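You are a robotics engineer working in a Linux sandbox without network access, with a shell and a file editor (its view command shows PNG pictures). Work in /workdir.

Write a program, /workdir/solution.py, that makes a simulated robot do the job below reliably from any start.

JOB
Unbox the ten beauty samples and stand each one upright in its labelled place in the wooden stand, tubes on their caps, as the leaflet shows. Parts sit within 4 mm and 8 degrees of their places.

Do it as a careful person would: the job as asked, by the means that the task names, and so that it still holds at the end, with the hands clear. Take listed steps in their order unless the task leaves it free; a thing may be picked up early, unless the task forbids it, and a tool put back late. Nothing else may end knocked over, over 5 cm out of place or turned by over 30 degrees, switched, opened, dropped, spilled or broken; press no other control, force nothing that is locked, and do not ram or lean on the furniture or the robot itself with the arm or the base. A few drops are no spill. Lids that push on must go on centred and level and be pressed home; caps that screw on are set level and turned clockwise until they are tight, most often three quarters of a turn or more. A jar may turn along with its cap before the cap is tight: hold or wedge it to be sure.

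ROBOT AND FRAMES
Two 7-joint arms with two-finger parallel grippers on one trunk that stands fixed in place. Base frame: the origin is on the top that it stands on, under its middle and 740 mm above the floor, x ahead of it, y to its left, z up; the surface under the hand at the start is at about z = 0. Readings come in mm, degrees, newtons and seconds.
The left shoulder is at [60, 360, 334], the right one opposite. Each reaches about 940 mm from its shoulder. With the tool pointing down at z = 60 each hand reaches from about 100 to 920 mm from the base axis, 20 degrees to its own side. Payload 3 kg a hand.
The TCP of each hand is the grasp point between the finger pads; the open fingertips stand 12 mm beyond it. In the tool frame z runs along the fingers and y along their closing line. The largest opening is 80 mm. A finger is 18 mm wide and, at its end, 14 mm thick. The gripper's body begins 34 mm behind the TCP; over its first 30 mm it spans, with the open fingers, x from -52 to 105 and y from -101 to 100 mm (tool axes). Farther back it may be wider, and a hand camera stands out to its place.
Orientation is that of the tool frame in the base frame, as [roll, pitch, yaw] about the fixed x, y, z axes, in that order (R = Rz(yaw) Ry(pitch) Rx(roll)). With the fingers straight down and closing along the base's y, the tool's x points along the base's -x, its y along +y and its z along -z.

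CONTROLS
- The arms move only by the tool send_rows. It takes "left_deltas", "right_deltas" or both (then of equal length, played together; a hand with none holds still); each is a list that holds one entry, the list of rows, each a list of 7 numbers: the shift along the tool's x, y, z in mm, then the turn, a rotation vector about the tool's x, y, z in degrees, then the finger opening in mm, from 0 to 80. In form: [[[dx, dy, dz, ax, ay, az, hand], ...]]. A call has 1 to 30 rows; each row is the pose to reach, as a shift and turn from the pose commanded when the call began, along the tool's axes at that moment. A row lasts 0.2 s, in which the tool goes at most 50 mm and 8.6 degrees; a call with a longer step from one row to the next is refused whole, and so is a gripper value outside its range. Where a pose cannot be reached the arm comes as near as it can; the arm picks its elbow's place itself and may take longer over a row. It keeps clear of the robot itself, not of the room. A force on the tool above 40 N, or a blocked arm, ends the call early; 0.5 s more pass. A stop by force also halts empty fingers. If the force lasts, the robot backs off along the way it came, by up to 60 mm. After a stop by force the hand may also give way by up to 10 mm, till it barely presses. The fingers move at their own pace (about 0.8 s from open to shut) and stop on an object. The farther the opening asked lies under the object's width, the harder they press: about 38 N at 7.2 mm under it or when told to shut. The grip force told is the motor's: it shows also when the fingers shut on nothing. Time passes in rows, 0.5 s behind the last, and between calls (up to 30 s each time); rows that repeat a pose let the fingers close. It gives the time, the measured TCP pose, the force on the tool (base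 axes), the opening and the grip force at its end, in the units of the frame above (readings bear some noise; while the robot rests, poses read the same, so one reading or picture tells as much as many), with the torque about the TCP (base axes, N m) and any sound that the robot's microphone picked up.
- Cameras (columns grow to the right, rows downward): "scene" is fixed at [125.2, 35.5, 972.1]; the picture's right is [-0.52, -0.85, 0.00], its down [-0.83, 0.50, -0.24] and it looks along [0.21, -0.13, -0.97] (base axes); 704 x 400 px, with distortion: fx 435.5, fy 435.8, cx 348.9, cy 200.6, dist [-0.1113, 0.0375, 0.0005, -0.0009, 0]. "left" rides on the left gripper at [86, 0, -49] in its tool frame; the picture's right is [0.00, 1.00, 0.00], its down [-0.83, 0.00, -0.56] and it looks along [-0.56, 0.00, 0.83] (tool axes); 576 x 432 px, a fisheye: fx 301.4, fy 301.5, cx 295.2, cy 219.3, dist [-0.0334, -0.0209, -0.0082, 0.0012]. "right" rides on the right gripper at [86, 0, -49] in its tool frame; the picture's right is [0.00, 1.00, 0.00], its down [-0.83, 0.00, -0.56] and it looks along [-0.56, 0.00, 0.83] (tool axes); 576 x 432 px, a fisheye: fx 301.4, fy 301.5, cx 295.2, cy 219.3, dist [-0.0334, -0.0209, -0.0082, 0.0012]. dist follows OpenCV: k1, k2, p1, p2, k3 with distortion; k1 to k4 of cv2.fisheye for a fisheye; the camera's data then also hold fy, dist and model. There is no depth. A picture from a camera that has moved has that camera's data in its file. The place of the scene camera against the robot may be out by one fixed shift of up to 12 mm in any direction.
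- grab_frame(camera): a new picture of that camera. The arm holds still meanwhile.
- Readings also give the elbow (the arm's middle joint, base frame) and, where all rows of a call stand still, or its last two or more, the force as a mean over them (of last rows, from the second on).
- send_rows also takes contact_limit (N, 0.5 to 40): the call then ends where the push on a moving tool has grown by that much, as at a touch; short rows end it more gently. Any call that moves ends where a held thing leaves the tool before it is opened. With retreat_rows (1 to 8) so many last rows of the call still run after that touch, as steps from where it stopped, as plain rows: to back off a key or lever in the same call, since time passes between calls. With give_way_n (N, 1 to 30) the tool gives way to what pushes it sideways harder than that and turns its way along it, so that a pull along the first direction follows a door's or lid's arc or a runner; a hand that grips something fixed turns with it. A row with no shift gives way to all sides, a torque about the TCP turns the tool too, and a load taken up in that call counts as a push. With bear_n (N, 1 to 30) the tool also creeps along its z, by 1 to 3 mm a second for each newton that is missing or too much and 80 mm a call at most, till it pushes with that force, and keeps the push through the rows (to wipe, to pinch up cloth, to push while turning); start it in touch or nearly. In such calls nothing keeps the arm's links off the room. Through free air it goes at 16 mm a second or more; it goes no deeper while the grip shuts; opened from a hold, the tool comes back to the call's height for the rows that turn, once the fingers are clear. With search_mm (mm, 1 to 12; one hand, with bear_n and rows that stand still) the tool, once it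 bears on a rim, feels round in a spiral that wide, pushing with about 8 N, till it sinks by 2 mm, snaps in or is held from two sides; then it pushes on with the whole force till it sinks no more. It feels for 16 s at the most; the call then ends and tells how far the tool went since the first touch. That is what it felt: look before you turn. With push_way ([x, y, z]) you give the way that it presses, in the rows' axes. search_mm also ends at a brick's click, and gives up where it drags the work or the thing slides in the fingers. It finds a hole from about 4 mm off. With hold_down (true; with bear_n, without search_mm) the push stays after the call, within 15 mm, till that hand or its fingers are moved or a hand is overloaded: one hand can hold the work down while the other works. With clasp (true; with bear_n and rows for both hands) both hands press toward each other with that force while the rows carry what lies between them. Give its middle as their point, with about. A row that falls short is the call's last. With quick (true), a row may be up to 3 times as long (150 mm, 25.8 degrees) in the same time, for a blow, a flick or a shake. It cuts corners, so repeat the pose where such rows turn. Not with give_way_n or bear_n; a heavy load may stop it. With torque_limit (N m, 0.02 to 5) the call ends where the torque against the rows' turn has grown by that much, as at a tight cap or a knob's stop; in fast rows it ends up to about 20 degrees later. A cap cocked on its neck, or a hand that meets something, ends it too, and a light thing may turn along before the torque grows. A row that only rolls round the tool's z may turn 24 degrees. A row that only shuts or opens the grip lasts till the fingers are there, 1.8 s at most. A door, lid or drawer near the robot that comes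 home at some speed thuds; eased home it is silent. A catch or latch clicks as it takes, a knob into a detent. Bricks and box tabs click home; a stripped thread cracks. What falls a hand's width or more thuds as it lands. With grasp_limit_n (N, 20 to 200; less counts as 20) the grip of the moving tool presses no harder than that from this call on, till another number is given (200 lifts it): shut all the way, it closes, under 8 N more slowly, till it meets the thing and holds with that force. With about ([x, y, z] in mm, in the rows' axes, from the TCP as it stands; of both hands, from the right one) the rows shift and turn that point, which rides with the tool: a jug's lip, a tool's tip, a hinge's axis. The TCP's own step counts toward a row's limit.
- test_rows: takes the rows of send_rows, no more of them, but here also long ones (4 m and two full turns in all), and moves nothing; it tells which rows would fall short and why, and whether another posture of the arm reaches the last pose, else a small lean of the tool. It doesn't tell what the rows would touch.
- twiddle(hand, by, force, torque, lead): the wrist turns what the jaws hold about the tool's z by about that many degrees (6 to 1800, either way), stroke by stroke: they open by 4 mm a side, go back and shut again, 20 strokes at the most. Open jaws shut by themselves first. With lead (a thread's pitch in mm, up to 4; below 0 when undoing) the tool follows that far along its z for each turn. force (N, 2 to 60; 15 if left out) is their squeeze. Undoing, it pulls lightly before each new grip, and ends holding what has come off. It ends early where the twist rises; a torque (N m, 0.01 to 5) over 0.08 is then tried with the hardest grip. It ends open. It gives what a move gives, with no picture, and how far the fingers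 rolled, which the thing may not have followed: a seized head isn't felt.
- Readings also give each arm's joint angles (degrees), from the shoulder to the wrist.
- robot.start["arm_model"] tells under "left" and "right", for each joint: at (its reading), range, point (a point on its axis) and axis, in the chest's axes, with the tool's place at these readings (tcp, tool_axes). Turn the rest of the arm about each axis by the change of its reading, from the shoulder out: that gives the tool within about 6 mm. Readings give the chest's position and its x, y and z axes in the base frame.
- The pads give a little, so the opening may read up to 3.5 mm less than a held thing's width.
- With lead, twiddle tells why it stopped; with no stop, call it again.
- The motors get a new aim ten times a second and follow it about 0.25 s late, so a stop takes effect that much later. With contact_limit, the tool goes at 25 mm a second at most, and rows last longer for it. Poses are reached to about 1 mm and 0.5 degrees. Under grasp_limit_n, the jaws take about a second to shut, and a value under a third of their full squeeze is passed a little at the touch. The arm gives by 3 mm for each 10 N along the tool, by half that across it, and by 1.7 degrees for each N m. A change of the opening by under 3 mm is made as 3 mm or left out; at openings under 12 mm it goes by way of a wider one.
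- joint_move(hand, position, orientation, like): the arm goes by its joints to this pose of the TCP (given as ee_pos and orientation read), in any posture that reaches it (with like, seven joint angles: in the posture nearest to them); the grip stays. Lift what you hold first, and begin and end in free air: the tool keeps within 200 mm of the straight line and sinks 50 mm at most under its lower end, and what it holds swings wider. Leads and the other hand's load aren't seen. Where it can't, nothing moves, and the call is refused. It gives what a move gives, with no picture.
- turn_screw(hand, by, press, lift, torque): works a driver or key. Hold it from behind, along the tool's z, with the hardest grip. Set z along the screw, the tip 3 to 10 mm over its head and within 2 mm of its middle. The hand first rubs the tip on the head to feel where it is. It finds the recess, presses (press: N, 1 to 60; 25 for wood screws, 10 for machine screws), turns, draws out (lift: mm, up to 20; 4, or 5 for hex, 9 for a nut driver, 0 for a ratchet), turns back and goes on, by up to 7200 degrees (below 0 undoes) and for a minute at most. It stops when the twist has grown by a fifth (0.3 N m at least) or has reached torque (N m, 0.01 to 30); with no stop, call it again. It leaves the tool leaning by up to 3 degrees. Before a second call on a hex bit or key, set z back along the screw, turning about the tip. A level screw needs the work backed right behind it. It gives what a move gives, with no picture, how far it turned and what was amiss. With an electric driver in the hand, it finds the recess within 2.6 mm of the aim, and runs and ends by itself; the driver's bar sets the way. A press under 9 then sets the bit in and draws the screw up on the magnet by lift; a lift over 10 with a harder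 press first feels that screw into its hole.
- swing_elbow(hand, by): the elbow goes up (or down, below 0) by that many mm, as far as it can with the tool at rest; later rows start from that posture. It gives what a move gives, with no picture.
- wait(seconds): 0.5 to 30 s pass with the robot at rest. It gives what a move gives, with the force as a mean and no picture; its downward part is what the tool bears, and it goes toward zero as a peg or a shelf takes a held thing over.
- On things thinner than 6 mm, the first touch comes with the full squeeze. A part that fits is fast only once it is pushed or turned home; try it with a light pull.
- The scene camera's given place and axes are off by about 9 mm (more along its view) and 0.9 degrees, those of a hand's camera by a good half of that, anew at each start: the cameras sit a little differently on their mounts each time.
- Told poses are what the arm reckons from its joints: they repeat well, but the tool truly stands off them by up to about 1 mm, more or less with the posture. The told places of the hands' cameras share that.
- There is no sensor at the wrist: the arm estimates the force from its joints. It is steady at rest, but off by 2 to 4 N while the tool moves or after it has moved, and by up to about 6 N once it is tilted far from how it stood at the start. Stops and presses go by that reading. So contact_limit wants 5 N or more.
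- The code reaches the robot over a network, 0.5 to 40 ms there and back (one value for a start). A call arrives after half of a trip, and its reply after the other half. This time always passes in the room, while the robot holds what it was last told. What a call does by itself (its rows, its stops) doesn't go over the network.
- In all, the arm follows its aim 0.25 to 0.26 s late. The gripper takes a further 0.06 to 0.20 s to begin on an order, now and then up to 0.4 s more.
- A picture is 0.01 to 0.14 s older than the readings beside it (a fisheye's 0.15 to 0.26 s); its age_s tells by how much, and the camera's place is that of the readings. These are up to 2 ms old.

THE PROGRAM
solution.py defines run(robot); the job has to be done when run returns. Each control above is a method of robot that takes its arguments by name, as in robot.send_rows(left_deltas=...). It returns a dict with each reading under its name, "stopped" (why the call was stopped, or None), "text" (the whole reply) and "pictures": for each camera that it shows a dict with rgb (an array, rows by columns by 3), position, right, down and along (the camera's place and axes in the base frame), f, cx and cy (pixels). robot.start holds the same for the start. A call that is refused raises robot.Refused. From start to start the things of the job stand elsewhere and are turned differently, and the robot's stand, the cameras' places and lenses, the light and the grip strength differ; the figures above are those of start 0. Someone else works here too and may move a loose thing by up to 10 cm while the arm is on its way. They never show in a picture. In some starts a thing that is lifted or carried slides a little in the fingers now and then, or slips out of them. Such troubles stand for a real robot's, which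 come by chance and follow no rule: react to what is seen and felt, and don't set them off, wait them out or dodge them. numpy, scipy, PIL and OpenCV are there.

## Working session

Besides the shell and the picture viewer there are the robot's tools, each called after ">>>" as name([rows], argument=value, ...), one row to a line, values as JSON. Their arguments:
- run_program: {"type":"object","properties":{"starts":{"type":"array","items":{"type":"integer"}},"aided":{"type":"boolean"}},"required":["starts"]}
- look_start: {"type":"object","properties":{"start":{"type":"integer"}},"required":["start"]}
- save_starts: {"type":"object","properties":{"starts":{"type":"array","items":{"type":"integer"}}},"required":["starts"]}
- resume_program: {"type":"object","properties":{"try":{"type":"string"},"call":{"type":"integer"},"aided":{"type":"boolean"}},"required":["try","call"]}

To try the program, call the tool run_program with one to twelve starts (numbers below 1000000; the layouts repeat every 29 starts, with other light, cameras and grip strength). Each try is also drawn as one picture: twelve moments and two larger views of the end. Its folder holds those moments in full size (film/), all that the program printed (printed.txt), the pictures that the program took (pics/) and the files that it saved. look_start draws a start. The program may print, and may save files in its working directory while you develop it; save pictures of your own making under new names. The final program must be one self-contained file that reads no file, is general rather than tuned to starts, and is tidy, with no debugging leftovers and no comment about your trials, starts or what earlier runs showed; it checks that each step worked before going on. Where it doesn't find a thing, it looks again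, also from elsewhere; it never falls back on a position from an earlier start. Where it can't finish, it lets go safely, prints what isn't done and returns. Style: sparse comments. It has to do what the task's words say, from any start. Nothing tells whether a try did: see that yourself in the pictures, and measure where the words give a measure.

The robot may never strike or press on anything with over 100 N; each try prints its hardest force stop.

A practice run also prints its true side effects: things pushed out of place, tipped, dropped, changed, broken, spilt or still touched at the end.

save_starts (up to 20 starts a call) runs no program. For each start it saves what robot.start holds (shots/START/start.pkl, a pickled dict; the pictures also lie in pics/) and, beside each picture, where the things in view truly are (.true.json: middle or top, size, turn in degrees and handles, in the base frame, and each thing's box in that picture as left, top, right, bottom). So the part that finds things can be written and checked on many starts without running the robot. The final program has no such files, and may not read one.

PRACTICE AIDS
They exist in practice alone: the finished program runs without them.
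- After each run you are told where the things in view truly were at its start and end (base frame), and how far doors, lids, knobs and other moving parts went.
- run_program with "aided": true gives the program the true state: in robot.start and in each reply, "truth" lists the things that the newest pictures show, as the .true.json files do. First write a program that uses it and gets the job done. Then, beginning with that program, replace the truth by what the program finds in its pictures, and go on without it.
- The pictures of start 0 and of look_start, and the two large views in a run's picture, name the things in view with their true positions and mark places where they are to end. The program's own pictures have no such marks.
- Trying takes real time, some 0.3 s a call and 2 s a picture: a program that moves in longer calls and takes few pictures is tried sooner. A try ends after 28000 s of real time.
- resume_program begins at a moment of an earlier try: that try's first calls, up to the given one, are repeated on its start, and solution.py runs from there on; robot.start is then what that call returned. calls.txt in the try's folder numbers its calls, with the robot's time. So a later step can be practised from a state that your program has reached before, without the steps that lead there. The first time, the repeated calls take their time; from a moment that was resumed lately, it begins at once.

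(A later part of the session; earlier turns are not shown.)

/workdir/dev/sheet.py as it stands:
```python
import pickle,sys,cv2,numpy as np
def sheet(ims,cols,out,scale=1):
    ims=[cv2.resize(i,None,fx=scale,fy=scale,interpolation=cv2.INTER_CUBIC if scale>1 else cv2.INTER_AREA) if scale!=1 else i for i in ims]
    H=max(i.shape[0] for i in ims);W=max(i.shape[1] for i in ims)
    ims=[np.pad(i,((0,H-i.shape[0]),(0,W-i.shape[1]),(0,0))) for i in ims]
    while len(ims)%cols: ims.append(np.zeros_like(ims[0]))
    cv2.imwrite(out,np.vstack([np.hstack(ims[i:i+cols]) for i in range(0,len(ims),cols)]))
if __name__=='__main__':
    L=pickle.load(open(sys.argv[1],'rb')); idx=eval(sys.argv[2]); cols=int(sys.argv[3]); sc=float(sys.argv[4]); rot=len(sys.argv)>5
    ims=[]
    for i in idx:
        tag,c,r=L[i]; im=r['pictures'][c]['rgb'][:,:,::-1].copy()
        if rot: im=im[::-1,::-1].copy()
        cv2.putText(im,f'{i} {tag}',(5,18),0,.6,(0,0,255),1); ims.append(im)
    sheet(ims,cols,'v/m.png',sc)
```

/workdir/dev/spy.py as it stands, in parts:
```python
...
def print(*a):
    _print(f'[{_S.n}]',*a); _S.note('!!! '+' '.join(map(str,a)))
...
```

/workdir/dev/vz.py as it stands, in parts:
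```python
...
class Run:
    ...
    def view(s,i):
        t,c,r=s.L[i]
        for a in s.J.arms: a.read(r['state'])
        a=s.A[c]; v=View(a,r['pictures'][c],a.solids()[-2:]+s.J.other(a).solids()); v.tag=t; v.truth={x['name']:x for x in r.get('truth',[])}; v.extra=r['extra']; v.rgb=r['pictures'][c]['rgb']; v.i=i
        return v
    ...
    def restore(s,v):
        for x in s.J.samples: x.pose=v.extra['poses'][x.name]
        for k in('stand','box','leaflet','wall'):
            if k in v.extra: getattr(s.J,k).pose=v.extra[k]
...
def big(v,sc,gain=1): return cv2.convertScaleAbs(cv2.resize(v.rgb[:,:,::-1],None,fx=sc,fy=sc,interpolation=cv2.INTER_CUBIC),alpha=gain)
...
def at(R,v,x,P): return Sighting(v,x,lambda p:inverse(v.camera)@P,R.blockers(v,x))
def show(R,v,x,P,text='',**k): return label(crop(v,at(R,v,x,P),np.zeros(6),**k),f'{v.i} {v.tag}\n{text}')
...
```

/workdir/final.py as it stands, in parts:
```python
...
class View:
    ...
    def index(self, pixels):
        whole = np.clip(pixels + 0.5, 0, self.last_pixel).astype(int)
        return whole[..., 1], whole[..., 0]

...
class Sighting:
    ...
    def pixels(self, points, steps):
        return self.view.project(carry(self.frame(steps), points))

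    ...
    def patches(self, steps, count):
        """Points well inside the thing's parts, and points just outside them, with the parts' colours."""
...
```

>>> run_program(starts=[229,231,217,230,223,228,218,203,206,221,227,225], aided=true)

```text
start 229: the program ran to its end; ended at 992 s after 399 calls; force stops 0; side effects: none; picture: runs/021_start229/film.png
truly, at the start (base frame, mm): large taming cream sachet middle [396.0, 310.0, 54.0], turned -90.0 degrees; small taming cream sachet middle [396.0, 130.0, 44.0], turned -90.0 degrees; dry shampoo can middle [394.0, 217.0, 57.0], turned -90.0 degrees; mint mask tube middle [245.0, 315.0, 33.0], turned -90.0 degrees; mini hand cream tube middle [244.0, 137.0, 32.0], turned -90.0 degrees; square polish bottle middle [334.0, 125.0, 38.0], turned -90.0 degrees; scent vial middle [336.0, 325.0, 36.0], turned -90.0 degrees; square lipstick middle [334.0, 190.0, 39.0], turned -90.0 degrees; lip balm pot middle [334.0, 260.0, 23.0], turned -90.0 degrees; serum carton middle [243.0, 225.0, 34.0], turned -90.0 degrees; sample stand leaflet middle [557.0, 60.0, 133.0], turned -92.0 degrees; open july box middle [306.0, 225.0, 17.0], turned -90.0 degrees; sample stand middle [306.0, -120.0, 23.0], turned -90.0 degrees
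truly, at the end (base frame, mm): large taming cream sachet middle [350.0, -21.0, 76.0], turned -90.0 degrees; small taming cream sachet middle [350.0, -107.0, 66.0], turned -90.0 degrees; dry shampoo can middle [352.0, -177.0, 79.0], turned -92.0 degrees; mint mask tube middle [352.0, -238.0, 74.0], turned -90.0 degrees; mini hand cream tube middle [276.0, 3.0, 51.0], turned -90.0 degrees; square polish bottle middle [276.0, -49.0, 42.0], turned -90.0 degrees; scent vial middle [276.0, -96.0, 40.0], turned -87.0 degrees; square lipstick middle [276.0, -138.0, 43.0], turned -90.0 degrees; lip balm pot middle [276.0, -187.0, 27.0], turned -90.0 degrees; serum carton middle [276.0, -242.0, 46.0], turned -90.0 degrees
[396] All ten samples stand in their places.
[396] real 1898 cpu 187 pics 84 t 992.2 refused 3

start 231: the simulator could not run this start; take another

start 217: the program ran to its end; ended at 999 s after 400 calls; force stops 0; side effects: none; picture: runs/021_start217/film.png
truly, at the start (base frame, mm): large taming cream sachet middle [396.0, 260.0, 54.0], turned -90.0 degrees; small taming cream sachet middle [396.0, 80.0, 44.0], turned -90.0 degrees; dry shampoo can middle [394.0, 167.0, 57.0], turned -90.0 degrees; mint mask tube middle [245.0, 265.0, 33.0], turned -90.0 degrees; mini hand cream tube middle [244.0, 87.0, 32.0], turned -90.0 degrees; square polish bottle middle [283.0, 8.0, 34.0], turned 122.0 degrees; scent vial middle [336.0, 275.0, 36.0], turned -90.0 degrees; square lipstick middle [334.0, 140.0, 39.0], turned -90.0 degrees; lip balm pot middle [334.0, 210.0, 23.0], turned -90.0 degrees; serum carton middle [243.0, 175.0, 34.0], turned -90.0 degrees; sample stand leaflet middle [568.0, -67.0, 133.0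], turned -91.0 degrees; open july box middle [306.0, 175.0, 17.0], turned -90.0 degrees; sample stand middle [306.0, -170.0, 23.0], turned -90.0 degrees
truly, at the end (base frame, mm): large taming cream sachet middle [350.0, -72.0, 76.0], turned -90.0 degrees; small taming cream sachet middle [351.0, -158.0, 66.0], turned -90.0 degrees; dry shampoo can middle [351.0, -228.0, 79.0], turned -89.0 degrees; mint mask tube middle [352.0, -289.0, 74.0], turned -90.0 degrees; mini hand cream tube middle [275.0, -47.0, 51.0], turned -90.0 degrees; square polish bottle middle [276.0, -99.0, 42.0], turned 89.0 degrees; scent vial middle [276.0, -146.0, 40.0], turned -104.0 degrees; square lipstick middle [276.0, -188.0, 43.0], turned -91.0 degrees; lip balm pot middle [276.0, -236.0, 27.0], turned -30.0 degrees; serum carton middle [276.0, -292.0, 46.0], turned -90.0 degrees
[397] All ten samples stand in their places.
[397] real 1999 cpu 216 pics 86 t 998.7 refused 3

start 230: the program ran to its end; ended at 1084 s after 420 calls; force stops 0; side effects: none; picture: runs/021_start230/film.png
truly, at the start (base frame, mm): large taming cream sachet middle [396.0, 260.0, 54.0], turned -90.0 degrees; small taming cream sachet middle [396.0, 80.0, 44.0], turned -90.0 degrees; dry shampoo can middle [394.0, 167.0, 57.0], turned -90.0 degrees; mint mask tube middle [245.0, 265.0, 33.0], turned -90.0 degrees; mini hand cream tube middle [244.0, 87.0, 32.0], turned -90.0 degrees; square polish bottle middle [334.0, 75.0, 38.0], turned -90.0 degrees; scent vial middle [351.0, 361.0, 8.0], turned 1.0 degrees; square lipstick middle [334.0, 140.0, 39.0], turned -90.0 degrees; lip balm pot middle [334.0, 210.0, 23.0], turned -90.0 degrees; serum carton middle [243.0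, 175.0, 34.0], turned -90.0 degrees; sample stand leaflet middle [568.0, 40.0, 133.0], turned -87.0 degrees; open july box middle [306.0, 175.0, 17.0], turned -90.0 degrees; sample stand middle [306.0, -170.0, 23.0], turned -90.0 degrees
truly, at the end (base frame, mm): large taming cream sachet middle [350.0, -71.0, 76.0], turned -90.0 degrees; small taming cream sachet middle [351.0, -158.0, 66.0], turned -90.0 degrees; dry shampoo can middle [352.0, -229.0, 79.0], turned -90.0 degrees; mint mask tube middle [352.0, -287.0, 74.0], turned -90.0 degrees; mini hand cream tube middle [276.0, -47.0, 51.0], turned -90.0 degrees; square polish bottle middle [276.0, -99.0, 42.0], turned -91.0 degrees; scent vial middle [276.0, -146.0, 40.0], turned -132.0 degrees; square lipstick middle [276.0, -188.0, 43.0], turned -90.0 degrees; lip balm pot middle [276.0, -237.0, 27.0], turned -87.0 degrees; serum carton middle [276.0, -292.0, 46.0], turned -90.0 degrees
[418] All ten samples stand in their places.
[418] real 2109 cpu 239 pics 89 t 1084.2 refused 2

start 223: the program did not end by itself; ended at 54 s after 43 calls; force stops 0; side effects: none; picture: runs/021_start223/film.png
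truly, at the start (base frame, mm): large taming cream sachet middle [461.0, 239.0, 54.0], turned -102.0 degrees; small taming cream sachet middle [424.0, 63.0, 44.0], turned -102.0 degrees; dry shampoo can middle [440.0, 148.0, 57.0], turned -102.0 degrees; mint mask tube middle [315.0, 275.0, 33.0], turned -102.0 degrees; mini hand cream tube middle [277.0, 101.0, 32.0], turned -102.0 degrees; square polish bottle middle [326.0, 13.0, 34.0], turned -113.0 degrees; scent vial middle [390.0, 326.0, 32.0], turned -142.0 degrees; square lipstick middle [376.0, 134.0, 39.0], turned -102.0 degrees; lip balm pot middle [390.0, 203.0, 23.0], turned -102.0 degrees; serum carton middle [295.0, 187.0, 34.0], turned -102.0 degrees; sample stand leaflet middle [630.0, 26.0, 133.0], turned -90.0 degrees; sample stand middle [356.0, -170.0, 23.0], turned -90.0 degrees; open july box middle [356.0, 174.0, 17.0], turned -102.0 degrees
truly, at the end (base frame, mm): large taming cream sachet middle [461.0, 239.0, 54.0], turned -102.0 degrees; small taming cream sachet middle [424.0, 63.0, 44.0], turned -102.0 degrees; dry shampoo can middle [440.0, 148.0, 57.0], turned -102.0 degrees; mint mask tube middle [315.0, 275.0, 33.0], turned -102.0 degrees; mini hand cream tube middle [277.0, 101.0, 32.0], turned -102.0 degrees; square polish bottle middle [326.0, 13.0, 34.0], turned -113.0 degrees; scent vial middle [390.0, 326.0, 32.0], turned -142.0 degrees; square lipstick middle [376.0, 134.0, 39.0], turned -102.0 degrees; lip balm pot middle [390.0, 203.0, 23.0], turned -102.0 degrees; serum carton middle [295.0, 187.0, 34.0], turned -102.0 degrees; open july box middle [356.0, 174.0, 17.0], turned -102.0 degrees; sample stand leaflet middle [630.0, 26.0, 133.0], turned -90.0 degrees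; sample stand middle [356.0, -170.0, 23.0], turned -90.0 degrees

start 228: the program ran to its end; ended at 1159 s after 436 calls; force stops 0; side effects: none; picture: runs/021_start228/film.png
truly, at the start (base frame, mm): large taming cream sachet middle [396.0, 110.0, 54.0], turned -90.0 degrees; small taming cream sachet middle [396.0, -70.0, 44.0], turned -90.0 degrees; dry shampoo can middle [394.0, 17.0, 57.0], turned -90.0 degrees; mint mask tube middle [245.0, 115.0, 33.0], turned -90.0 degrees; mini hand cream tube middle [244.0, -63.0, 32.0], turned -90.0 degrees; square polish bottle middle [334.0, -75.0, 38.0], turned -90.0 degrees; scent vial middle [336.0, 125.0, 36.0], turned -90.0 degrees; square lipstick middle [322.0, -138.0, 35.0], turned -147.0 degrees; lip balm pot middle [334.0, 60.0, 23.0], turned -90.0 degrees; serum carton middle [243.0, 25.0, 34.0], turned -90.0 degrees; sample stand leaflet middle [574.0, -112.0, 133.0], turned -88.0 degrees; sample stand middle [306.0, -320.0, 23.0], turned -90.0 degrees; open july box middle [306.0, 25.0, 17.0], turned -90.0 degrees
truly, at the end (base frame, mm): large taming cream sachet middle [351.0, -222.0, 76.0], turned -90.0 degrees; small taming cream sachet middle [351.0, -309.0, 66.0], turned -90.0 degrees; dry shampoo can middle [353.0, -377.0, 79.0], turned -90.0 degrees; mint mask tube middle [352.0, -438.0, 74.0], turned -90.0 degrees; mini hand cream tube middle [276.0, -197.0, 51.0], turned -88.0 degrees; square polish bottle middle [276.0, -249.0, 42.0], turned -91.0 degrees; scent vial middle [276.0, -296.0, 40.0], turned -87.0 degrees; square lipstick middle [277.0, -338.0, 43.0], turned 88.0 degrees; lip balm pot middle [277.0, -387.0, 27.0], turned -91.0 degrees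; serum carton middle [277.0, -442.0, 46.0], turned -90.0 degrees
[316] 316 go<put  {'left hand out of reach, approached as far as the arm can': "row 5 (row 5: the arm would 
[316] the left hand stopped short
[322] no free way for the left arm
[431] All ten samples stand in their places.
[431] real 2104 cpu 230 pics 89 t 1158.6 refused 5

start 218: the program ran to its end; ended at 1125 s after 435 calls; force stops 0; side effects: none; picture: runs/021_start218/film.png
truly, at the start (base frame, mm): large taming cream sachet middle [396.0, 110.0, 54.0], turned -90.0 degrees; small taming cream sachet middle [396.0, -70.0, 44.0], turned -90.0 degrees; dry shampoo can middle [394.0, 17.0, 57.0], turned -90.0 degrees; mint mask tube middle [245.0, 115.0, 33.0], turned -90.0 degrees; mini hand cream tube middle [244.0, -63.0, 32.0], turned -90.0 degrees; square polish bottle middle [334.0, -75.0, 38.0], turned -90.0 degrees; scent vial middle [336.0, 125.0, 36.0], turned -90.0 degrees; square lipstick middle [302.0, -137.0, 35.0], turned 75.0 degrees; lip balm pot middle [334.0, 60.0, 23.0], turned -90.0 degrees; serum carton middle [243.0, 25.0, 34.0], turned -90.0 degrees; sample stand leaflet middle [570.0, -261.0, 133.0], turned -87.0 degrees; open july box middle [306.0, 25.0, 17.0], turned -90.0 degrees; sample stand middle [306.0, -320.0, 23.0], turned -90.0 degrees
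truly, at the end (base frame, mm): large taming cream sachet middle [350.0, -223.0, 76.0], turned -90.0 degrees; small taming cream sachet middle [351.0, -308.0, 66.0], turned -90.0 degrees; dry shampoo can middle [352.0, -377.0, 79.0], turned -88.0 degrees; mint mask tube middle [353.0, -438.0, 74.0], turned -90.0 degrees; mini hand cream tube middle [276.0, -197.0, 51.0], turned -91.0 degrees; square polish bottle middle [277.0, -249.0, 42.0], turned -90.0 degrees; scent vial middle [276.0, -297.0, 40.0], turned -90.0 degrees; square lipstick middle [276.0, -337.0, 43.0], turned 92.0 degrees; lip balm pot middle [276.0, -387.0, 27.0], turned -90.0 degrees; serum carton middle [277.0, -442.0, 46.0], turned -90.0 degrees
[377] no free way for the right arm
[435] All ten samples stand in their places.
[435] real 2103 cpu 234 pics 88 t 1124.7 refused 0

start 203: the program ran to its end; ended at 970 s after 393 calls; force stops 0; side effects: none; picture: runs/021_start203/film.png
truly, at the start (base frame, mm): large taming cream sachet middle [446.0, 160.0, 54.0], turned -90.0 degrees; small taming cream sachet middle [446.0, -20.0, 44.0], turned -90.0 degrees; dry shampoo can middle [444.0, 67.0, 57.0], turned -90.0 degrees; mint mask tube middle [295.0, 165.0, 33.0], turned -90.0 degrees; mini hand cream tube middle [294.0, -13.0, 32.0], turned -90.0 degrees; square polish bottle middle [384.0, -25.0, 38.0], turned -90.0 degrees; scent vial middle [386.0, 175.0, 36.0], turned -90.0 degrees; square lipstick middle [335.0, -90.0, 35.0], turned -166.0 degrees; lip balm pot middle [384.0, 110.0, 23.0], turned -90.0 degrees; serum carton middle [293.0, 75.0, 34.0], turned -90.0 degrees; sample stand leaflet middle [610.0, -89.0, 133.0], turned -89.0 degrees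; open july box middle [356.0, 75.0, 17.0], turned -90.0 degrees; sample stand middle [356.0, -270.0, 23.0], turned -90.0 degrees
truly, at the end (base frame, mm): large taming cream sachet middle [400.0, -172.0, 76.0], turned -90.0 degrees; small taming cream sachet middle [401.0, -258.0, 66.0], turned -90.0 degrees; dry shampoo can middle [403.0, -328.0, 79.0], turned -93.0 degrees; mint mask tube middle [402.0, -388.0, 74.0], turned -91.0 degrees; mini hand cream tube middle [326.0, -147.0, 51.0], turned -90.0 degrees; square polish bottle middle [326.0, -199.0, 42.0], turned -90.0 degrees; scent vial middle [326.0, -246.0, 40.0], turned -89.0 degrees; square lipstick middle [326.0, -288.0, 43.0], turned -90.0 degrees; lip balm pot middle [327.0, -337.0, 27.0], turned -89.0 degrees; serum carton middle [326.0, -392.0, 46.0], turned -90.0 degrees
[392] All ten samples stand in their places.
[392] real 1929 cpu 204 pics 88 t 970.4 refused 1

start 206: the program ran to its end; ended at 1056 s after 438 calls; force stops 0; side effects: none; picture: runs/021_start206/film.png
truly, at the start (base frame, mm): large taming cream sachet middle [446.0, 160.0, 54.0], turned -90.0 degrees; small taming cream sachet middle [446.0, -20.0, 44.0], turned -90.0 degrees; dry shampoo can middle [444.0, 67.0, 57.0], turned -90.0 degrees; mint mask tube middle [295.0, 165.0, 33.0], turned -90.0 degrees; mini hand cream tube middle [294.0, -13.0, 32.0], turned -90.0 degrees; square polish bottle middle [384.0, -25.0, 38.0], turned -90.0 degrees; scent vial middle [386.0, 175.0, 36.0], turned -90.0 degrees; square lipstick middle [384.0, 40.0, 39.0], turned -90.0 degrees; lip balm pot middle [384.0, 110.0, 23.0], turned -90.0 degrees; serum carton middle [293.0, 75.0, 34.0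], turned -90.0 degrees; sample stand leaflet middle [600.0, -97.0, 133.0], turned -90.0 degrees; sample stand middle [356.0, -270.0, 23.0], turned -90.0 degrees; open july box middle [356.0, 75.0, 17.0], turned -90.0 degrees
truly, at the end (base frame, mm): large taming cream sachet middle [400.0, -172.0, 76.0], turned -90.0 degrees; small taming cream sachet middle [400.0, -258.0, 66.0], turned -90.0 degrees; dry shampoo can middle [401.0, -328.0, 79.0], turned -92.0 degrees; mint mask tube middle [402.0, -388.0, 74.0], turned -90.0 degrees; mini hand cream tube middle [325.0, -147.0, 51.0], turned -90.0 degrees; square polish bottle middle [326.0, -199.0, 42.0], turned -91.0 degrees; scent vial middle [326.0, -246.0, 40.0], turned -90.0 degrees; square lipstick middle [326.0, -288.0, 43.0], turned -91.0 degrees; lip balm pot middle [326.0, -337.0, 27.0], turned -166.0 degrees; serum carton middle [325.0, -392.0, 46.0], turned -90.0 degrees
[69] the large sachet has slid in the fingers
[322] 322 rise<_rise2<take stopped in row 9 (left hand): the held thing left the tool; the commanded pose is now the  
[322] the lip balm left the fingers
[434] All ten samples stand in their places.
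[434] real 2095 cpu 238 pics 94 t 1056.3 refused 4

start 221: the program ran to its end; ended at 1004 s after 401 calls; force stops 0; side effects: none; picture: runs/021_start221/film.png
truly, at the start (base frame, mm): large taming cream sachet middle [446.0, 310.0, 54.0], turned -90.0 degrees; small taming cream sachet middle [446.0, 130.0, 44.0], turned -90.0 degrees; dry shampoo can middle [444.0, 217.0, 57.0], turned -90.0 degrees; mint mask tube middle [295.0, 315.0, 33.0], turned -90.0 degrees; mini hand cream tube middle [294.0, 137.0, 32.0], turned -90.0 degrees; square polish bottle middle [384.0, 125.0, 38.0], turned -90.0 degrees; scent vial middle [386.0, 325.0, 36.0], turned -90.0 degrees; square lipstick middle [384.0, 190.0, 39.0], turned -90.0 degrees; lip balm pot middle [384.0, 260.0, 23.0], turned -90.0 degrees; serum carton middle [293.0, 225.0, 34.0], turned -90.0 degrees; sample stand leaflet middle [619.0, 42.0, 133.0], turned -92.0 degrees; open july box middle [356.0, 225.0, 17.0], turned -90.0 degrees
truly, at the end (base frame, mm): large taming cream sachet middle [400.0, -22.0, 76.0], turned -90.0 degrees; small taming cream sachet middle [400.0, -107.0, 66.0], turned -90.0 degrees; dry shampoo can middle [403.0, -178.0, 79.0], turned -90.0 degrees; mint mask tube middle [402.0, -238.0, 74.0], turned -90.0 degrees; mini hand cream tube middle [325.0, 3.0, 51.0], turned -89.0 degrees; square polish bottle middle [326.0, -49.0, 42.0], turned -91.0 degrees; scent vial middle [326.0, -96.0, 40.0], turned -101.0 degrees; square lipstick middle [326.0, -138.0, 43.0], turned -90.0 degrees; lip balm pot middle [325.0, -187.0, 27.0], turned -93.0 degrees; serum carton middle [326.0, -242.0, 46.0], turned -90.0 degrees
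[69] the large sachet has slid in the fingers
[400] All ten samples stand in their places.
[400] real 1909 cpu 191 pics 88 t 1003.5 refused 1

start 227: the program ran to its end; ended at 2165 s after 833 calls; force stops 0; side effects: none; picture: runs/021_start227/film.png
truly, at the start (base frame, mm): large taming cream sachet middle [446.0, 310.0, 54.0], turned -90.0 degrees; small taming cream sachet middle [446.0, 130.0, 44.0], turned -90.0 degrees; dry shampoo can middle [444.0, 217.0, 57.0], turned -90.0 degrees; mint mask tube middle [295.0, 315.0, 33.0], turned -90.0 degrees; mini hand cream tube middle [294.0, 137.0, 32.0], turned -90.0 degrees; square polish bottle middle [384.0, 125.0, 38.0], turned -90.0 degrees; scent vial middle [386.0, 325.0, 36.0], turned -90.0 degrees; square lipstick middle [384.0, 190.0, 39.0], turned -90.0 degrees; lip balm pot middle [384.0, 260.0, 23.0], turned -90.0 degrees; serum carton middle [293.0, 225.0, 34.0], turned -90.0 degrees; sample stand leaflet middle [620.0, 19.0, 133.0], turned -93.0 degrees; open july box middle [356.0, 225.0, 17.0], turned -90.0 degrees; sample stand middle [356.0, -120.0, 23.0], turned -90.0 degrees
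truly, at the end (base frame, mm): large taming cream sachet middle [400.0, -21.0, 76.0], turned -90.0 degrees; small taming cream sachet middle [400.0, -108.0, 66.0], turned -90.0 degrees; dry shampoo can middle [403.0, -178.0, 79.0], turned -88.0 degrees; mint mask tube middle [402.0, -238.0, 74.0], turned -90.0 degrees; mini hand cream tube middle [326.0, 3.0, 51.0], turned -90.0 degrees; square polish bottle middle [326.0, -49.0, 42.0], turned -89.0 degrees; scent vial middle [386.0, 325.0, 36.0], turned -90.0 degrees; square lipstick middle [326.0, -137.0, 43.0], turned -90.0 degrees; lip balm pot middle [326.0, -187.0, 27.0], turned -84.0 degrees; serum carton middle [326.0, -241.0, 46.0], turned -90.0 degrees
[68] the large sachet has slid in the fingers
[271] the scent vial has been moved
[383] the scent vial has been moved
[433] the scent vial has been moved
[566] the scent vial is nowhere to be seen
[695] the scent vial is nowhere to be seen
[832] Not in their places: scent vial.
[832] real 2809 cpu 541 pics 211 t 2165.1 refused 1

start 225: the program ran to its end; ended at 1433 s after 553 calls; force stops 0; side effects: none; picture: runs/021_start225/film.png
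truly, at the start (base frame, mm): large taming cream sachet middle [396.0, 160.0, 54.0], turned -90.0 degrees; small taming cream sachet middle [396.0, -20.0, 44.0], turned -90.0 degrees; dry shampoo can middle [394.0, 67.0, 57.0], turned -90.0 degrees; mint mask tube middle [245.0, 165.0, 33.0], turned -90.0 degrees; mini hand cream tube middle [244.0, -13.0, 32.0], turned -90.0 degrees; square polish bottle middle [334.0, -25.0, 38.0], turned -90.0 degrees; scent vial middle [336.0, 175.0, 36.0], turned -90.0 degrees; square lipstick middle [334.0, 40.0, 39.0], turned -90.0 degrees; lip balm pot middle [334.0, 110.0, 23.0], turned -90.0 degrees; serum carton middle [243.0, 75.0, 34.0], turned -90.0 degrees; sample stand leaflet middle [577.0, -72.0, 133.0], turned -90.0 degrees; sample stand middle [306.0, -270.0, 23.0], turned -90.0 degrees; open july box middle [306.0, 75.0, 17.0], turned -90.0 degrees
truly, at the end (base frame, mm): large taming cream sachet middle [350.0, -172.0, 76.0], turned -90.0 degrees; small taming cream sachet middle [351.0, -259.0, 66.0], turned -90.0 degrees; dry shampoo can middle [352.0, -327.0, 79.0], turned -90.0 degrees; mint mask tube middle [352.0, -388.0, 74.0], turned -91.0 degrees; mini hand cream tube middle [276.0, -147.0, 51.0], turned -90.0 degrees; square polish bottle middle [276.0, -199.0, 42.0], turned -90.0 degrees; scent vial middle [276.0, -247.0, 40.0], turned -91.0 degrees; square lipstick middle [276.0, -288.0, 43.0], turned -90.0 degrees; lip balm pot middle [276.0, -337.0, 27.0], turned -96.0 degrees; serum carton middle [276.0, -392.0, 46.0], turned -90.0 degrees
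[109] the small sachet has slid in the fingers
[324] 324 rise<_rise2<take stopped in row 9 (left hand): the held thing left the tool; the commanded pose is now the  
[324] the lip balm left the fingers
[370] 370 go<take stopped in row 1 (right hand): the arm was blocked (arm near the robot's body); the comman 
[370] the right hand stopped short
[393] 393 go<take stopped in row 1 (right hand): the arm was blocked (arm near the robot's body); the comman 
[393] the right hand stopped short
[415] 415 go<take stopped in row 2 (right hand): the arm was blocked (arm near the robot's body); the comman 
[415] the right hand stopped short
[438] 438 go<take stopped in row 1 (right hand): the arm was blocked (arm near the robot's body); the comman 
[438] the right hand stopped short
[551] All ten samples stand in their places.
[551] real 2416 cpu 390 pics 114 t 1433.4 refused 2
```

```bash
cd /workdir; ls -la runs/021_start223; cat runs/021_start223/printed.txt; tail -5 runs/021_start223/trace.txt | cut -c1-250; tail -3 runs/021_start223/calls.txt | cut -c1-200; free -m; nproc
```

```text
total 1356
drwxr-xr-x  4 agent agent    4096 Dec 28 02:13 .
drwxr-xr-x 61 agent agent    4096 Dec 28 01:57 ..
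-rw-r--r--  1 agent agent     871 Jan  1  1970 calls.txt
drwxr-xr-x  2 agent agent    4096 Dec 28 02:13 film
-rw-r--r--  1 agent agent 1243848 Jan  1  1970 film.png
drwxr-xr-x  2 agent agent    4096 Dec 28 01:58 pics
-rw-r--r--  1 agent agent       0 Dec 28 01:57 printed.txt
-rw-r--r--  1 agent agent  106581 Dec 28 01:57 solution.py
-rw-r--r--  1 agent agent    8334 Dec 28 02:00 trace.txt
    fit survey lip balm v12 e0.97 c0.78 s0.18 n266 [ 0.2 -0.  -0.3  0.1 -0.1 -0.8] at[390.5 203.   23.9] err[ 0.5 -0.   0.9] tilt0/0
    fit survey serum carton v12 e0.98 c0.81 s0.27 n979 [ 0.4 -0.4  0.5 -1.8  0.4  0. ] at[294.4 187.3  35.8] err[-0.6  0.3  1.8] tilt90/90
    fit identify<survey nail polish v12 e0.37 c0.31 s0.28 n1005 [-2.   0.6  0.6  1.4  0.9 -2.4] at[360.2  71.6  40.1] err[34.2 58.6  6.1] tilt2/0
    fit identify<survey nail polish v12 e0.35 c0.05 s0.03 n1283 [-2.7 -1.6 -2.6  3.2 -6.5  1.5] at[ 323.  -100.4   39.7] err[  -3.  -113.4    5.7] tilt7/0
    fit identify<survey nail polish v12 e0.27 c0.04 s0.03 n1315 [ 1.1  1.8 -0.1  3.3  0.1 -3.8] at[326.8 -97.   42.2] err[   0.8 -110.     8.2] tilt3/0
41 52.9 s joint_move
42 53.6 s send_rows
43 53.7 s grab_frame
               total        used        free      shared  buff/cache   available
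Mem:            3984         365        3177          13         696        3619
Swap:              0           0           0
2
```

```bash
cd /workdir; grep -n "vial" runs/021_start227/trace.txt | grep -v "identify" | head -30 | cut -c1-220
```

```text
65:    fit survey scent vial v12 e0.72 c0.41 s0.08 n431 [ 1.4  0.2  0.   0.3 -0.2  0.3] at[386.5 325.4  36.9] err[0.5 0.4 0.9] tilt0/0
77:    fit review<sight<take scent vial v1 e0.66 c0.20 s0.01 n122 [-0.9 -0.7 -0.   0.4  0.4  0.1] at[385.6 324.7  36.9] err[-0.4 -0.3  0.9] tilt1/0
190:    fit review<take scent vial v1 e0.63 c0.29 s0.02 n64 [-0.3 -0.7 -0.2  0.3 -0.1 -0. ] at[386.2 324.7  36.7] err[ 0.2 -0.3  0.7] tilt1/0
409:    fit review<take scent vial v1 e0.62 c0.21 s0.04 n78 [-0.6 -0.7 -0.2  0.4  0.2  0. ] at[385.9 324.7  36.7] err[-0.1 -0.3  0.7] tilt1/0
442:  == plan_take scent vial -> r[335   0  56   0   0] 4.1s
446:    fit review<take scent vial v1 e0.65 c0.30 s0.00 n107 [-0.2  0.   0.1 -0.4 -0.1 -0.1] at[386.3 325.5  37. ] err[0.3 0.5 1. ] tilt0/0
450:    fit sight<take scent vial v1 e0.69 c0.30 s0.02 n155 [-0.1 -0.3  0.5 -0.9 -0.2 -0.3] at[386.4 325.1  37.4] err[0.4 0.1 1.4] tilt1/0
451:    fit sight<take scent vial v1 e0.69 c0.29 s0.02 n155 [-0.1 -0.3  0.4 -0.9 -0.1 -1.3] at[386.4 325.1  37.3] err[0.4 0.1 1.3] tilt1/0
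452:!!! the scent vial has been moved
832:  == plan_take scent vial -> r[335   0  56   0   0] 0.4s
836:    fit review<take scent vial v1 e0.67 c0.29 s0.00 n107 [-0.1  0.5  0.2 -0.3 -0.2 -0.3] at[386.3 325.4  37. ] err[0.3 0.4 1. ] tilt1/0
840:    fit sight<take scent vial v1 e0.69 c0.30 s0.01 n157 [-0.2  0.3  0.7 -0.6 -0.5 -0.1] at[386.2 325.3  37.6] err[0.2 0.3 1.6] tilt1/0
841:    fit sight<take scent vial v1 e0.69 c0.30 s0.01 n157 [-0.3  0.3  0.7 -0.6 -0.5 -0.6] at[386.2 325.3  37.6] err[0.2 0.3 1.6] tilt1/0
842:!!! the scent vial has been moved
1000:  == plan_take scent vial -> r[335   0  56   0   0] 0.4s
1007:    fit review<sight<take scent vial v1 e0.64 c0.29 s0.01 n158 [-0.   0.3  0.5 -0.6 -0.3 -0.3] at[386.3 325.3  37.4] err[0.3 0.3 1.4] tilt1/0
1008:    fit sight<take scent vial v1 e0.64 c0.29 s0.01 n158 [-0.   0.4  0.5 -0.6 -0.3 -0.3] at[386.3 325.3  37.4] err[0.3 0.3 1.4] tilt1/0
1009:    fit sight<take scent vial v1 e0.64 c0.28 s0.01 n159 [-0.   0.4  0.6 -0.6 -0.2 -0.7] at[386.3 325.3  37.4] err[0.3 0.3 1.4] tilt1/0
1010:!!! the scent vial has been moved
1434:!!! the scent vial is nowhere to be seen
1897:!!! the scent vial is nowhere to be seen
2101:!!! Not in their places: scent vial.
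```

```bash
cd /workdir; dmesg 2>/dev/null | tail -3; sed -n 52,70p runs/021_start227/trace.txt | cut -c1-130; sed -n 443,450p runs/021_start227/trace.txt | grep PIC; cat > dev/t33.py <<'E'
from vz import *
R=Run('021_start227'); J=R.J; x=J.samples[6]
idx=[i for i,(t,c,r) in enumerate(R.L) if t.startswith('sight') and r['call']>255][:1]+[10,11]
ims=[]
for i in idx:
    v=R.view(i); R.restore(R.view(idx[0])); 
    ims.append(np.hstack([show(R,v,x,x.pose,H=432,W=250,over=False,gain=1),show(R,v,x,x.pose,H=432,W=250)]))
    s=at(R,v,x,x.pose); inner,_=s.patches(np.zeros(6),200); px=v.index(s.pixels(inner.points,np.zeros(6)))
    for c in set(inner.colours):
        k=inner.colours==c; print(i,v.arm.name,c,np.median(v.tint[px][k],0),np.median(v.light[px][k]),v.arm.grey,np.median(v.image[px][k],0),v.grain)
v=R.view(idx[0]); 
cv2.imwrite('v/a.png',np.vstack([np.hstack(ims),np.hstack([big(v,1)[::-1,::-1],big(R.view(1),1)[::-1,::-1],np.zeros((432,1500-1152,3),np.uint8)])]))
E
dev/py dev/t33.py
```

```text
40 t53.5 send r set_fingers<snap<look<around<survey p[325.9 206.7 217.4] q[ 52  25  13 101  -1  63  30] F[1.8, -0.2, 0.8] op80.1  
41 PIC 10 r snap<look<around<survey
42 t55.9 join r swing<travel<_travel<arrange<look<around<survey p[325.6 259.  217.5] q[54 28 12 98  4 53 98] F[2.3, -1.7, 1.0] op8
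43 t56.6 send r set_fingers<snap<look<around<survey p[325.6 258.9 217.4] q[54 28 12 98  4 53 98] F[2.3, -1.7, 0.9] op80.1  
44 PIC 11 r snap<look<around<survey
    fit survey stand v12 e0.97 c0.86 s0.01 n9172 [-0.1  0.4  0.7  0.  -0.2  0.1] at[ 355.3 -120.3   23.7] err[-0.7 -0.3  0.7] tilt
    fit survey box v12 e0.77 c0.62 s0.05 n3188 [-7.6 -7.6  1.1 -0.2 -0.1 -0.1] at[355.3 225.2  18.1] err[-0.7  0.2  1.1] tilt0/0
    fit survey large sachet v12 e0.86 c0.60 s0.16 n604 [ 0.8 -0.4  0.4  0.5  0.1 -0. ] at[446.  310.   55.4] err[-0.  -0.   1.4] t
    fit survey small sachet v12 e0.91 c0.64 s0.10 n881 [-0.1 -0.5  0.9 -0.1  0.8 -0.3] at[445.2 129.8  46.4] err[-0.8 -0.2  2.4] t
    fit survey shampoo can v12 e0.84 c0.79 s0.45 n967 [ 0.8 -0.5 -0.6  0.2  0.3 -1. ] at[444.  216.9  57.6] err[ 0.  -0.1  0.6] ti
    fit survey mask tube v12 e0.91 c0.71 s0.03 n1158 [ 0.2  0.2  0.5 -1.9 -1.3 -0.2] at[294.3 315.3  34.4] err[-0.7  0.3  1.4] til
    fit survey hand cream v12 e0.89 c0.79 s0.07 n1632 [ 0.4 -0.3  0.5 -0.5 -0.4  0.1] at[293.7 136.8  33.6] err[-0.3 -0.2  1.6] ti
    fit survey nail polish v12 e0.81 c0.47 s0.22 n885 [-0.1 -0.4  0.9 -0.2 -0.  -1.6] at[383.3 124.9  40.3] err[-0.7 -0.1  2.3] ti
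    fit survey scent vial v12 e0.72 c0.41 s0.08 n431 [ 1.4  0.2  0.   0.3 -0.2  0.3] at[386.5 325.4  36.9] err[0.5 0.4 0.9] tilt0/
    fit survey lipstick v12 e0.87 c0.38 s0.00 n682 [ 0.4 -0.3 -0.1  0.6 -0.1 -0.1] at[383.6 190.   40.1] err[-0.4 -0.   1.1] tilt0
    fit survey lip balm v12 e0.96 c0.70 s0.17 n272 [ 1.  -0.3 -0.  -0.1 -0.6 -1.4] at[384.3 259.9  24. ] err[ 0.3 -0.1  1. ] tilt1
    fit survey serum carton v12 e0.88 c0.72 s0.18 n1026 [ 0.9 -0.1  0.2  0.8 -0.  -0. ] at[293.2 225.   35.2] err[0.2 0.  1.2] til
  == plan_take large sachet -> r[90  0 88  0  0] 0.4s
45 t60.3 join r swing<travel<_travel<arrange<trying<take p[446.2 310.2 253.2] q[ 54  49  11  56  -8  75 -27] F[0.2, -0.1, 0.6] op8
268 PIC 59 r snap<take
271 PIC 60 r snap<sight<take
60 right gold [0.07 0.05] -1.4646258 (array([ 0.08, -0.11], dtype=float32), np.float32(5.1707854)) [40.72 32.79 32.04] 1.1901476
60 right yellow [ 0.05 -0.06] -1.3801465 (array([ 0.08, -0.11], dtype=float32), np.float32(5.1707854)) [47.02 39.11 31.95] 1.1901476
10 right gold [ 0.05 -0.03] -1.2392609 (array([ 0.08, -0.11], dtype=float32), np.float32(5.1707854)) [51.52 45.52 39.62] 1.4225246
10 right yellow [ 0.03 -0.  ] -1.3110931 (array([ 0.08, -0.11], dtype=float32), np.float32(5.1707854)) [46.74 41.54 36.66] 1.4225246
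11 right gold [ 0.02 -0.03] -1.372525 (array([ 0.08, -0.11], dtype=float32), np.float32(5.1707854)) [44.69 38.18 33.7 ] 1.3858569
11 right yellow [ 0.03 -0.02] -1.3689513 (array([ 0.08, -0.11], dtype=float32), np.float32(5.1707854)) [45.47 39.16 33.14] 1.3858569
```

View /workdir/v/a.png

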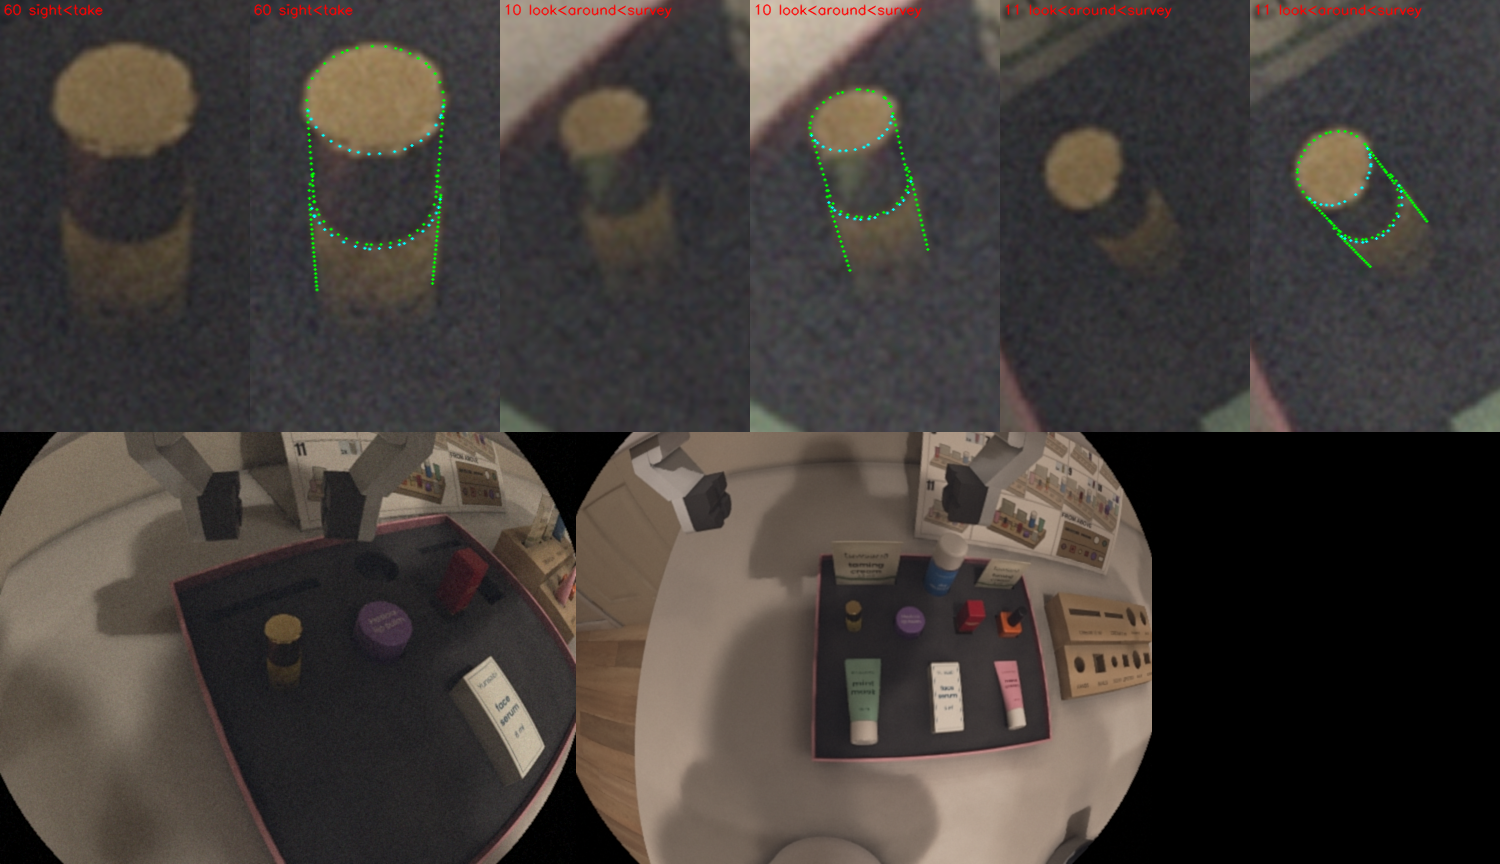

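```bash
cd /workdir; cat > dev/t34.py <<'E'
import re,glob,numpy as np,sys
from collections import defaultdict
T=defaultdict(list);F=defaultdict(list)
for p in sorted(sum([glob.glob(a+'/trace.txt') for a in sys.argv[1:]],[])):
    for l in open(p):
        m=re.match(r'\s+fit (\S*) (.*) v(\d+) e(\S+) c(\S+) s(\S+) n(\d+) .*err\[(.*)\] tilt(\d+)/(\d+)',l)
        if m and m[2] not in('stand','box'):
            e,c,s,n=float(m[4]),float(m[5]),float(m[6]),int(m[7]); err=np.linalg.norm([float(x) for x in m[8].split()])
            w=m[1].split('<')[0]
            if w=='identify': w='id<'+m[1].split('<')[1]
            if w in('sight','survey','inspect','id<examine','measure_hold') and err<3 and abs(int(m[9])-int(m[10]))<5 and n>=15: T[m[2],w].append((round(e+c,2),e,c,n,p[14:17]))
            if w in('sight','survey','inspect','id<examine','id<survey','id<clues') and err>15 and n>=15: F[m[2]].append((round(e+c,2),e,c,n,w[:5],p[14:17]))
for k in sorted(T):
    t=sorted(T[k]); lo=min(t,key=lambda x:x[1])
    if t[0][0]<1.2 or lo[1]<.72: print(*k,len(t),'lowest sum',*t[:2],'lowest e',lo)
for k in F: print('false',k,len(F[k]),*sorted(F[k],key=lambda x:-x[1])[:4])
E
dev/py dev/t34.py 'runs/018*' 'runs/019*' 'runs/021*' | sed "s/'//g; s/, / /g"
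```

```text
hand cream inspect 69 lowest sum (1.05 0.69 0.36 404 150) (1.08 0.67 0.41 479 150) lowest e (1.08 0.67 0.41 479 150)
hand cream measure_hold 126 lowest sum (1.13 0.86 0.27 158 151) (1.15 0.84 0.31 145 228) lowest e (1.31 0.71 0.6 146 154)
large sachet inspect 59 lowest sum (1.12 0.59 0.53 266 124) (1.14 0.61 0.53 376 151) lowest e (1.12 0.59 0.53 266 124)
large sachet measure_hold 321 lowest sum (0.78 0.56 0.22 279 134) (0.95 0.53 0.42 271 227) lowest e (0.95 0.53 0.42 271 227)
lip balm measure_hold 88 lowest sum (1.07 0.76 0.31 186 206) (1.22 0.82 0.4 196 157) lowest e (1.45 0.74 0.71 233 146)
lipstick inspect 65 lowest sum (0.99 0.7 0.29 375 117) (1.02 0.77 0.25 369 117) lowest e (0.99 0.7 0.29 375 117)
mask tube inspect 54 lowest sum (0.87 0.72 0.15 161 116) (0.89 0.72 0.17 164 120) lowest e (0.93 0.69 0.24 164 142)
mask tube measure_hold 196 lowest sum (0.83 0.55 0.28 359 203) (0.84 0.56 0.28 394 116) lowest e (0.83 0.55 0.28 359 203)
nail polish sight 33 lowest sum (1.06 0.75 0.31 208 154) (1.08 0.75 0.33 208 154) lowest e (1.14 0.7 0.44 170 117)
scent vial id<examine 38 lowest sum (0.91 0.65 0.26 442 227) (0.91 0.66 0.25 219 227) lowest e (0.91 0.65 0.26 442 227)
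scent vial sight 36 lowest sum (0.92 0.64 0.28 159 227) (0.93 0.64 0.29 158 227) lowest e (0.92 0.64 0.28 159 227)
scent vial survey 27 lowest sum (1.13 0.72 0.41 431 227) (1.33 0.79 0.54 422 225) lowest e (1.13 0.72 0.41 431 227)
serum carton inspect 64 lowest sum (1.02 0.71 0.31 165 134) (1.19 0.79 0.4 299 134) lowest e (1.02 0.71 0.31 165 134)
shampoo can inspect 65 lowest sum (1.06 0.71 0.35 196 134) (1.18 0.77 0.41 193 116) lowest e (1.06 0.71 0.35 196 134)
shampoo can measure_hold 121 lowest sum (0.66 0.61 0.05 167 173) (0.66 0.61 0.05 167 173) lowest e (0.66 0.61 0.05 167 173)
small sachet inspect 63 lowest sum (0.89 0.59 0.3 213 134) (1.03 0.61 0.42 217 124) lowest e (0.89 0.59 0.3 213 134)
small sachet measure_hold 377 lowest sum (1.16 0.67 0.49 266 150) (1.16 0.68 0.48 282 203) lowest e (1.32 0.62 0.7 478 134)
false lipstick 49 (0.62 0.46 0.16 222 id<ex 228) (0.59 0.44 0.15 175 id<ex 203) (0.59 0.44 0.15 221 id<ex 228) (0.58 0.43 0.15 177 id<ex 203)
false nail polish 31 (0.45 0.41 0.04 235 id<ex 217) (0.68 0.38 0.3 975 surve 130) (0.68 0.38 0.3 975 id<su 130) (0.65 0.37 0.28 938 surve 217)
false mask tube 4 (0.14 0.12 0.02 507 id<cl 134) (0.14 0.12 0.02 511 id<cl 134) (0.13 0.11 0.02 594 id<cl 134) (0.14 0.11 0.03 599 id<cl 134)
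false shampoo can 23 (1.42 0.71 0.71 531 id<cl 147) (1.41 0.71 0.7 533 id<cl 147) (1.42 0.7 0.72 524 id<cl 147) (0.64 0.38 0.26 469 id<cl 147)
false small sachet 69 (1.73 0.77 0.96 319 id<ex 228) (1.6 0.75 0.85 449 id<cl 154) (1.65 0.74 0.91 381 id<ex 230) (1.65 0.73 0.92 296 id<ex 206)
false scent vial 106 (1.24 0.74 0.5 251 id<cl 227) (1.31 0.71 0.6 240 id<ex 227) (1.33 0.71 0.62 207 id<ex 227) (1.27 0.68 0.59 184 id<ex 227)
false large sachet 46 (1.68 0.73 0.95 438 id<ex 229) (0.71 0.71 0.0 26 id<ex 227) (1.62 0.71 0.91 542 id<ex 227) (1.65 0.71 0.94 437 id<ex 228)
false lip balm 13 (0.5 0.5 0.0 20 id<ex 225) (0.46 0.46 0.0 76 id<ex 225) (0.45 0.45 0.0 79 id<ex 225) (0.44 0.44 0.0 79 id<ex 225)
```

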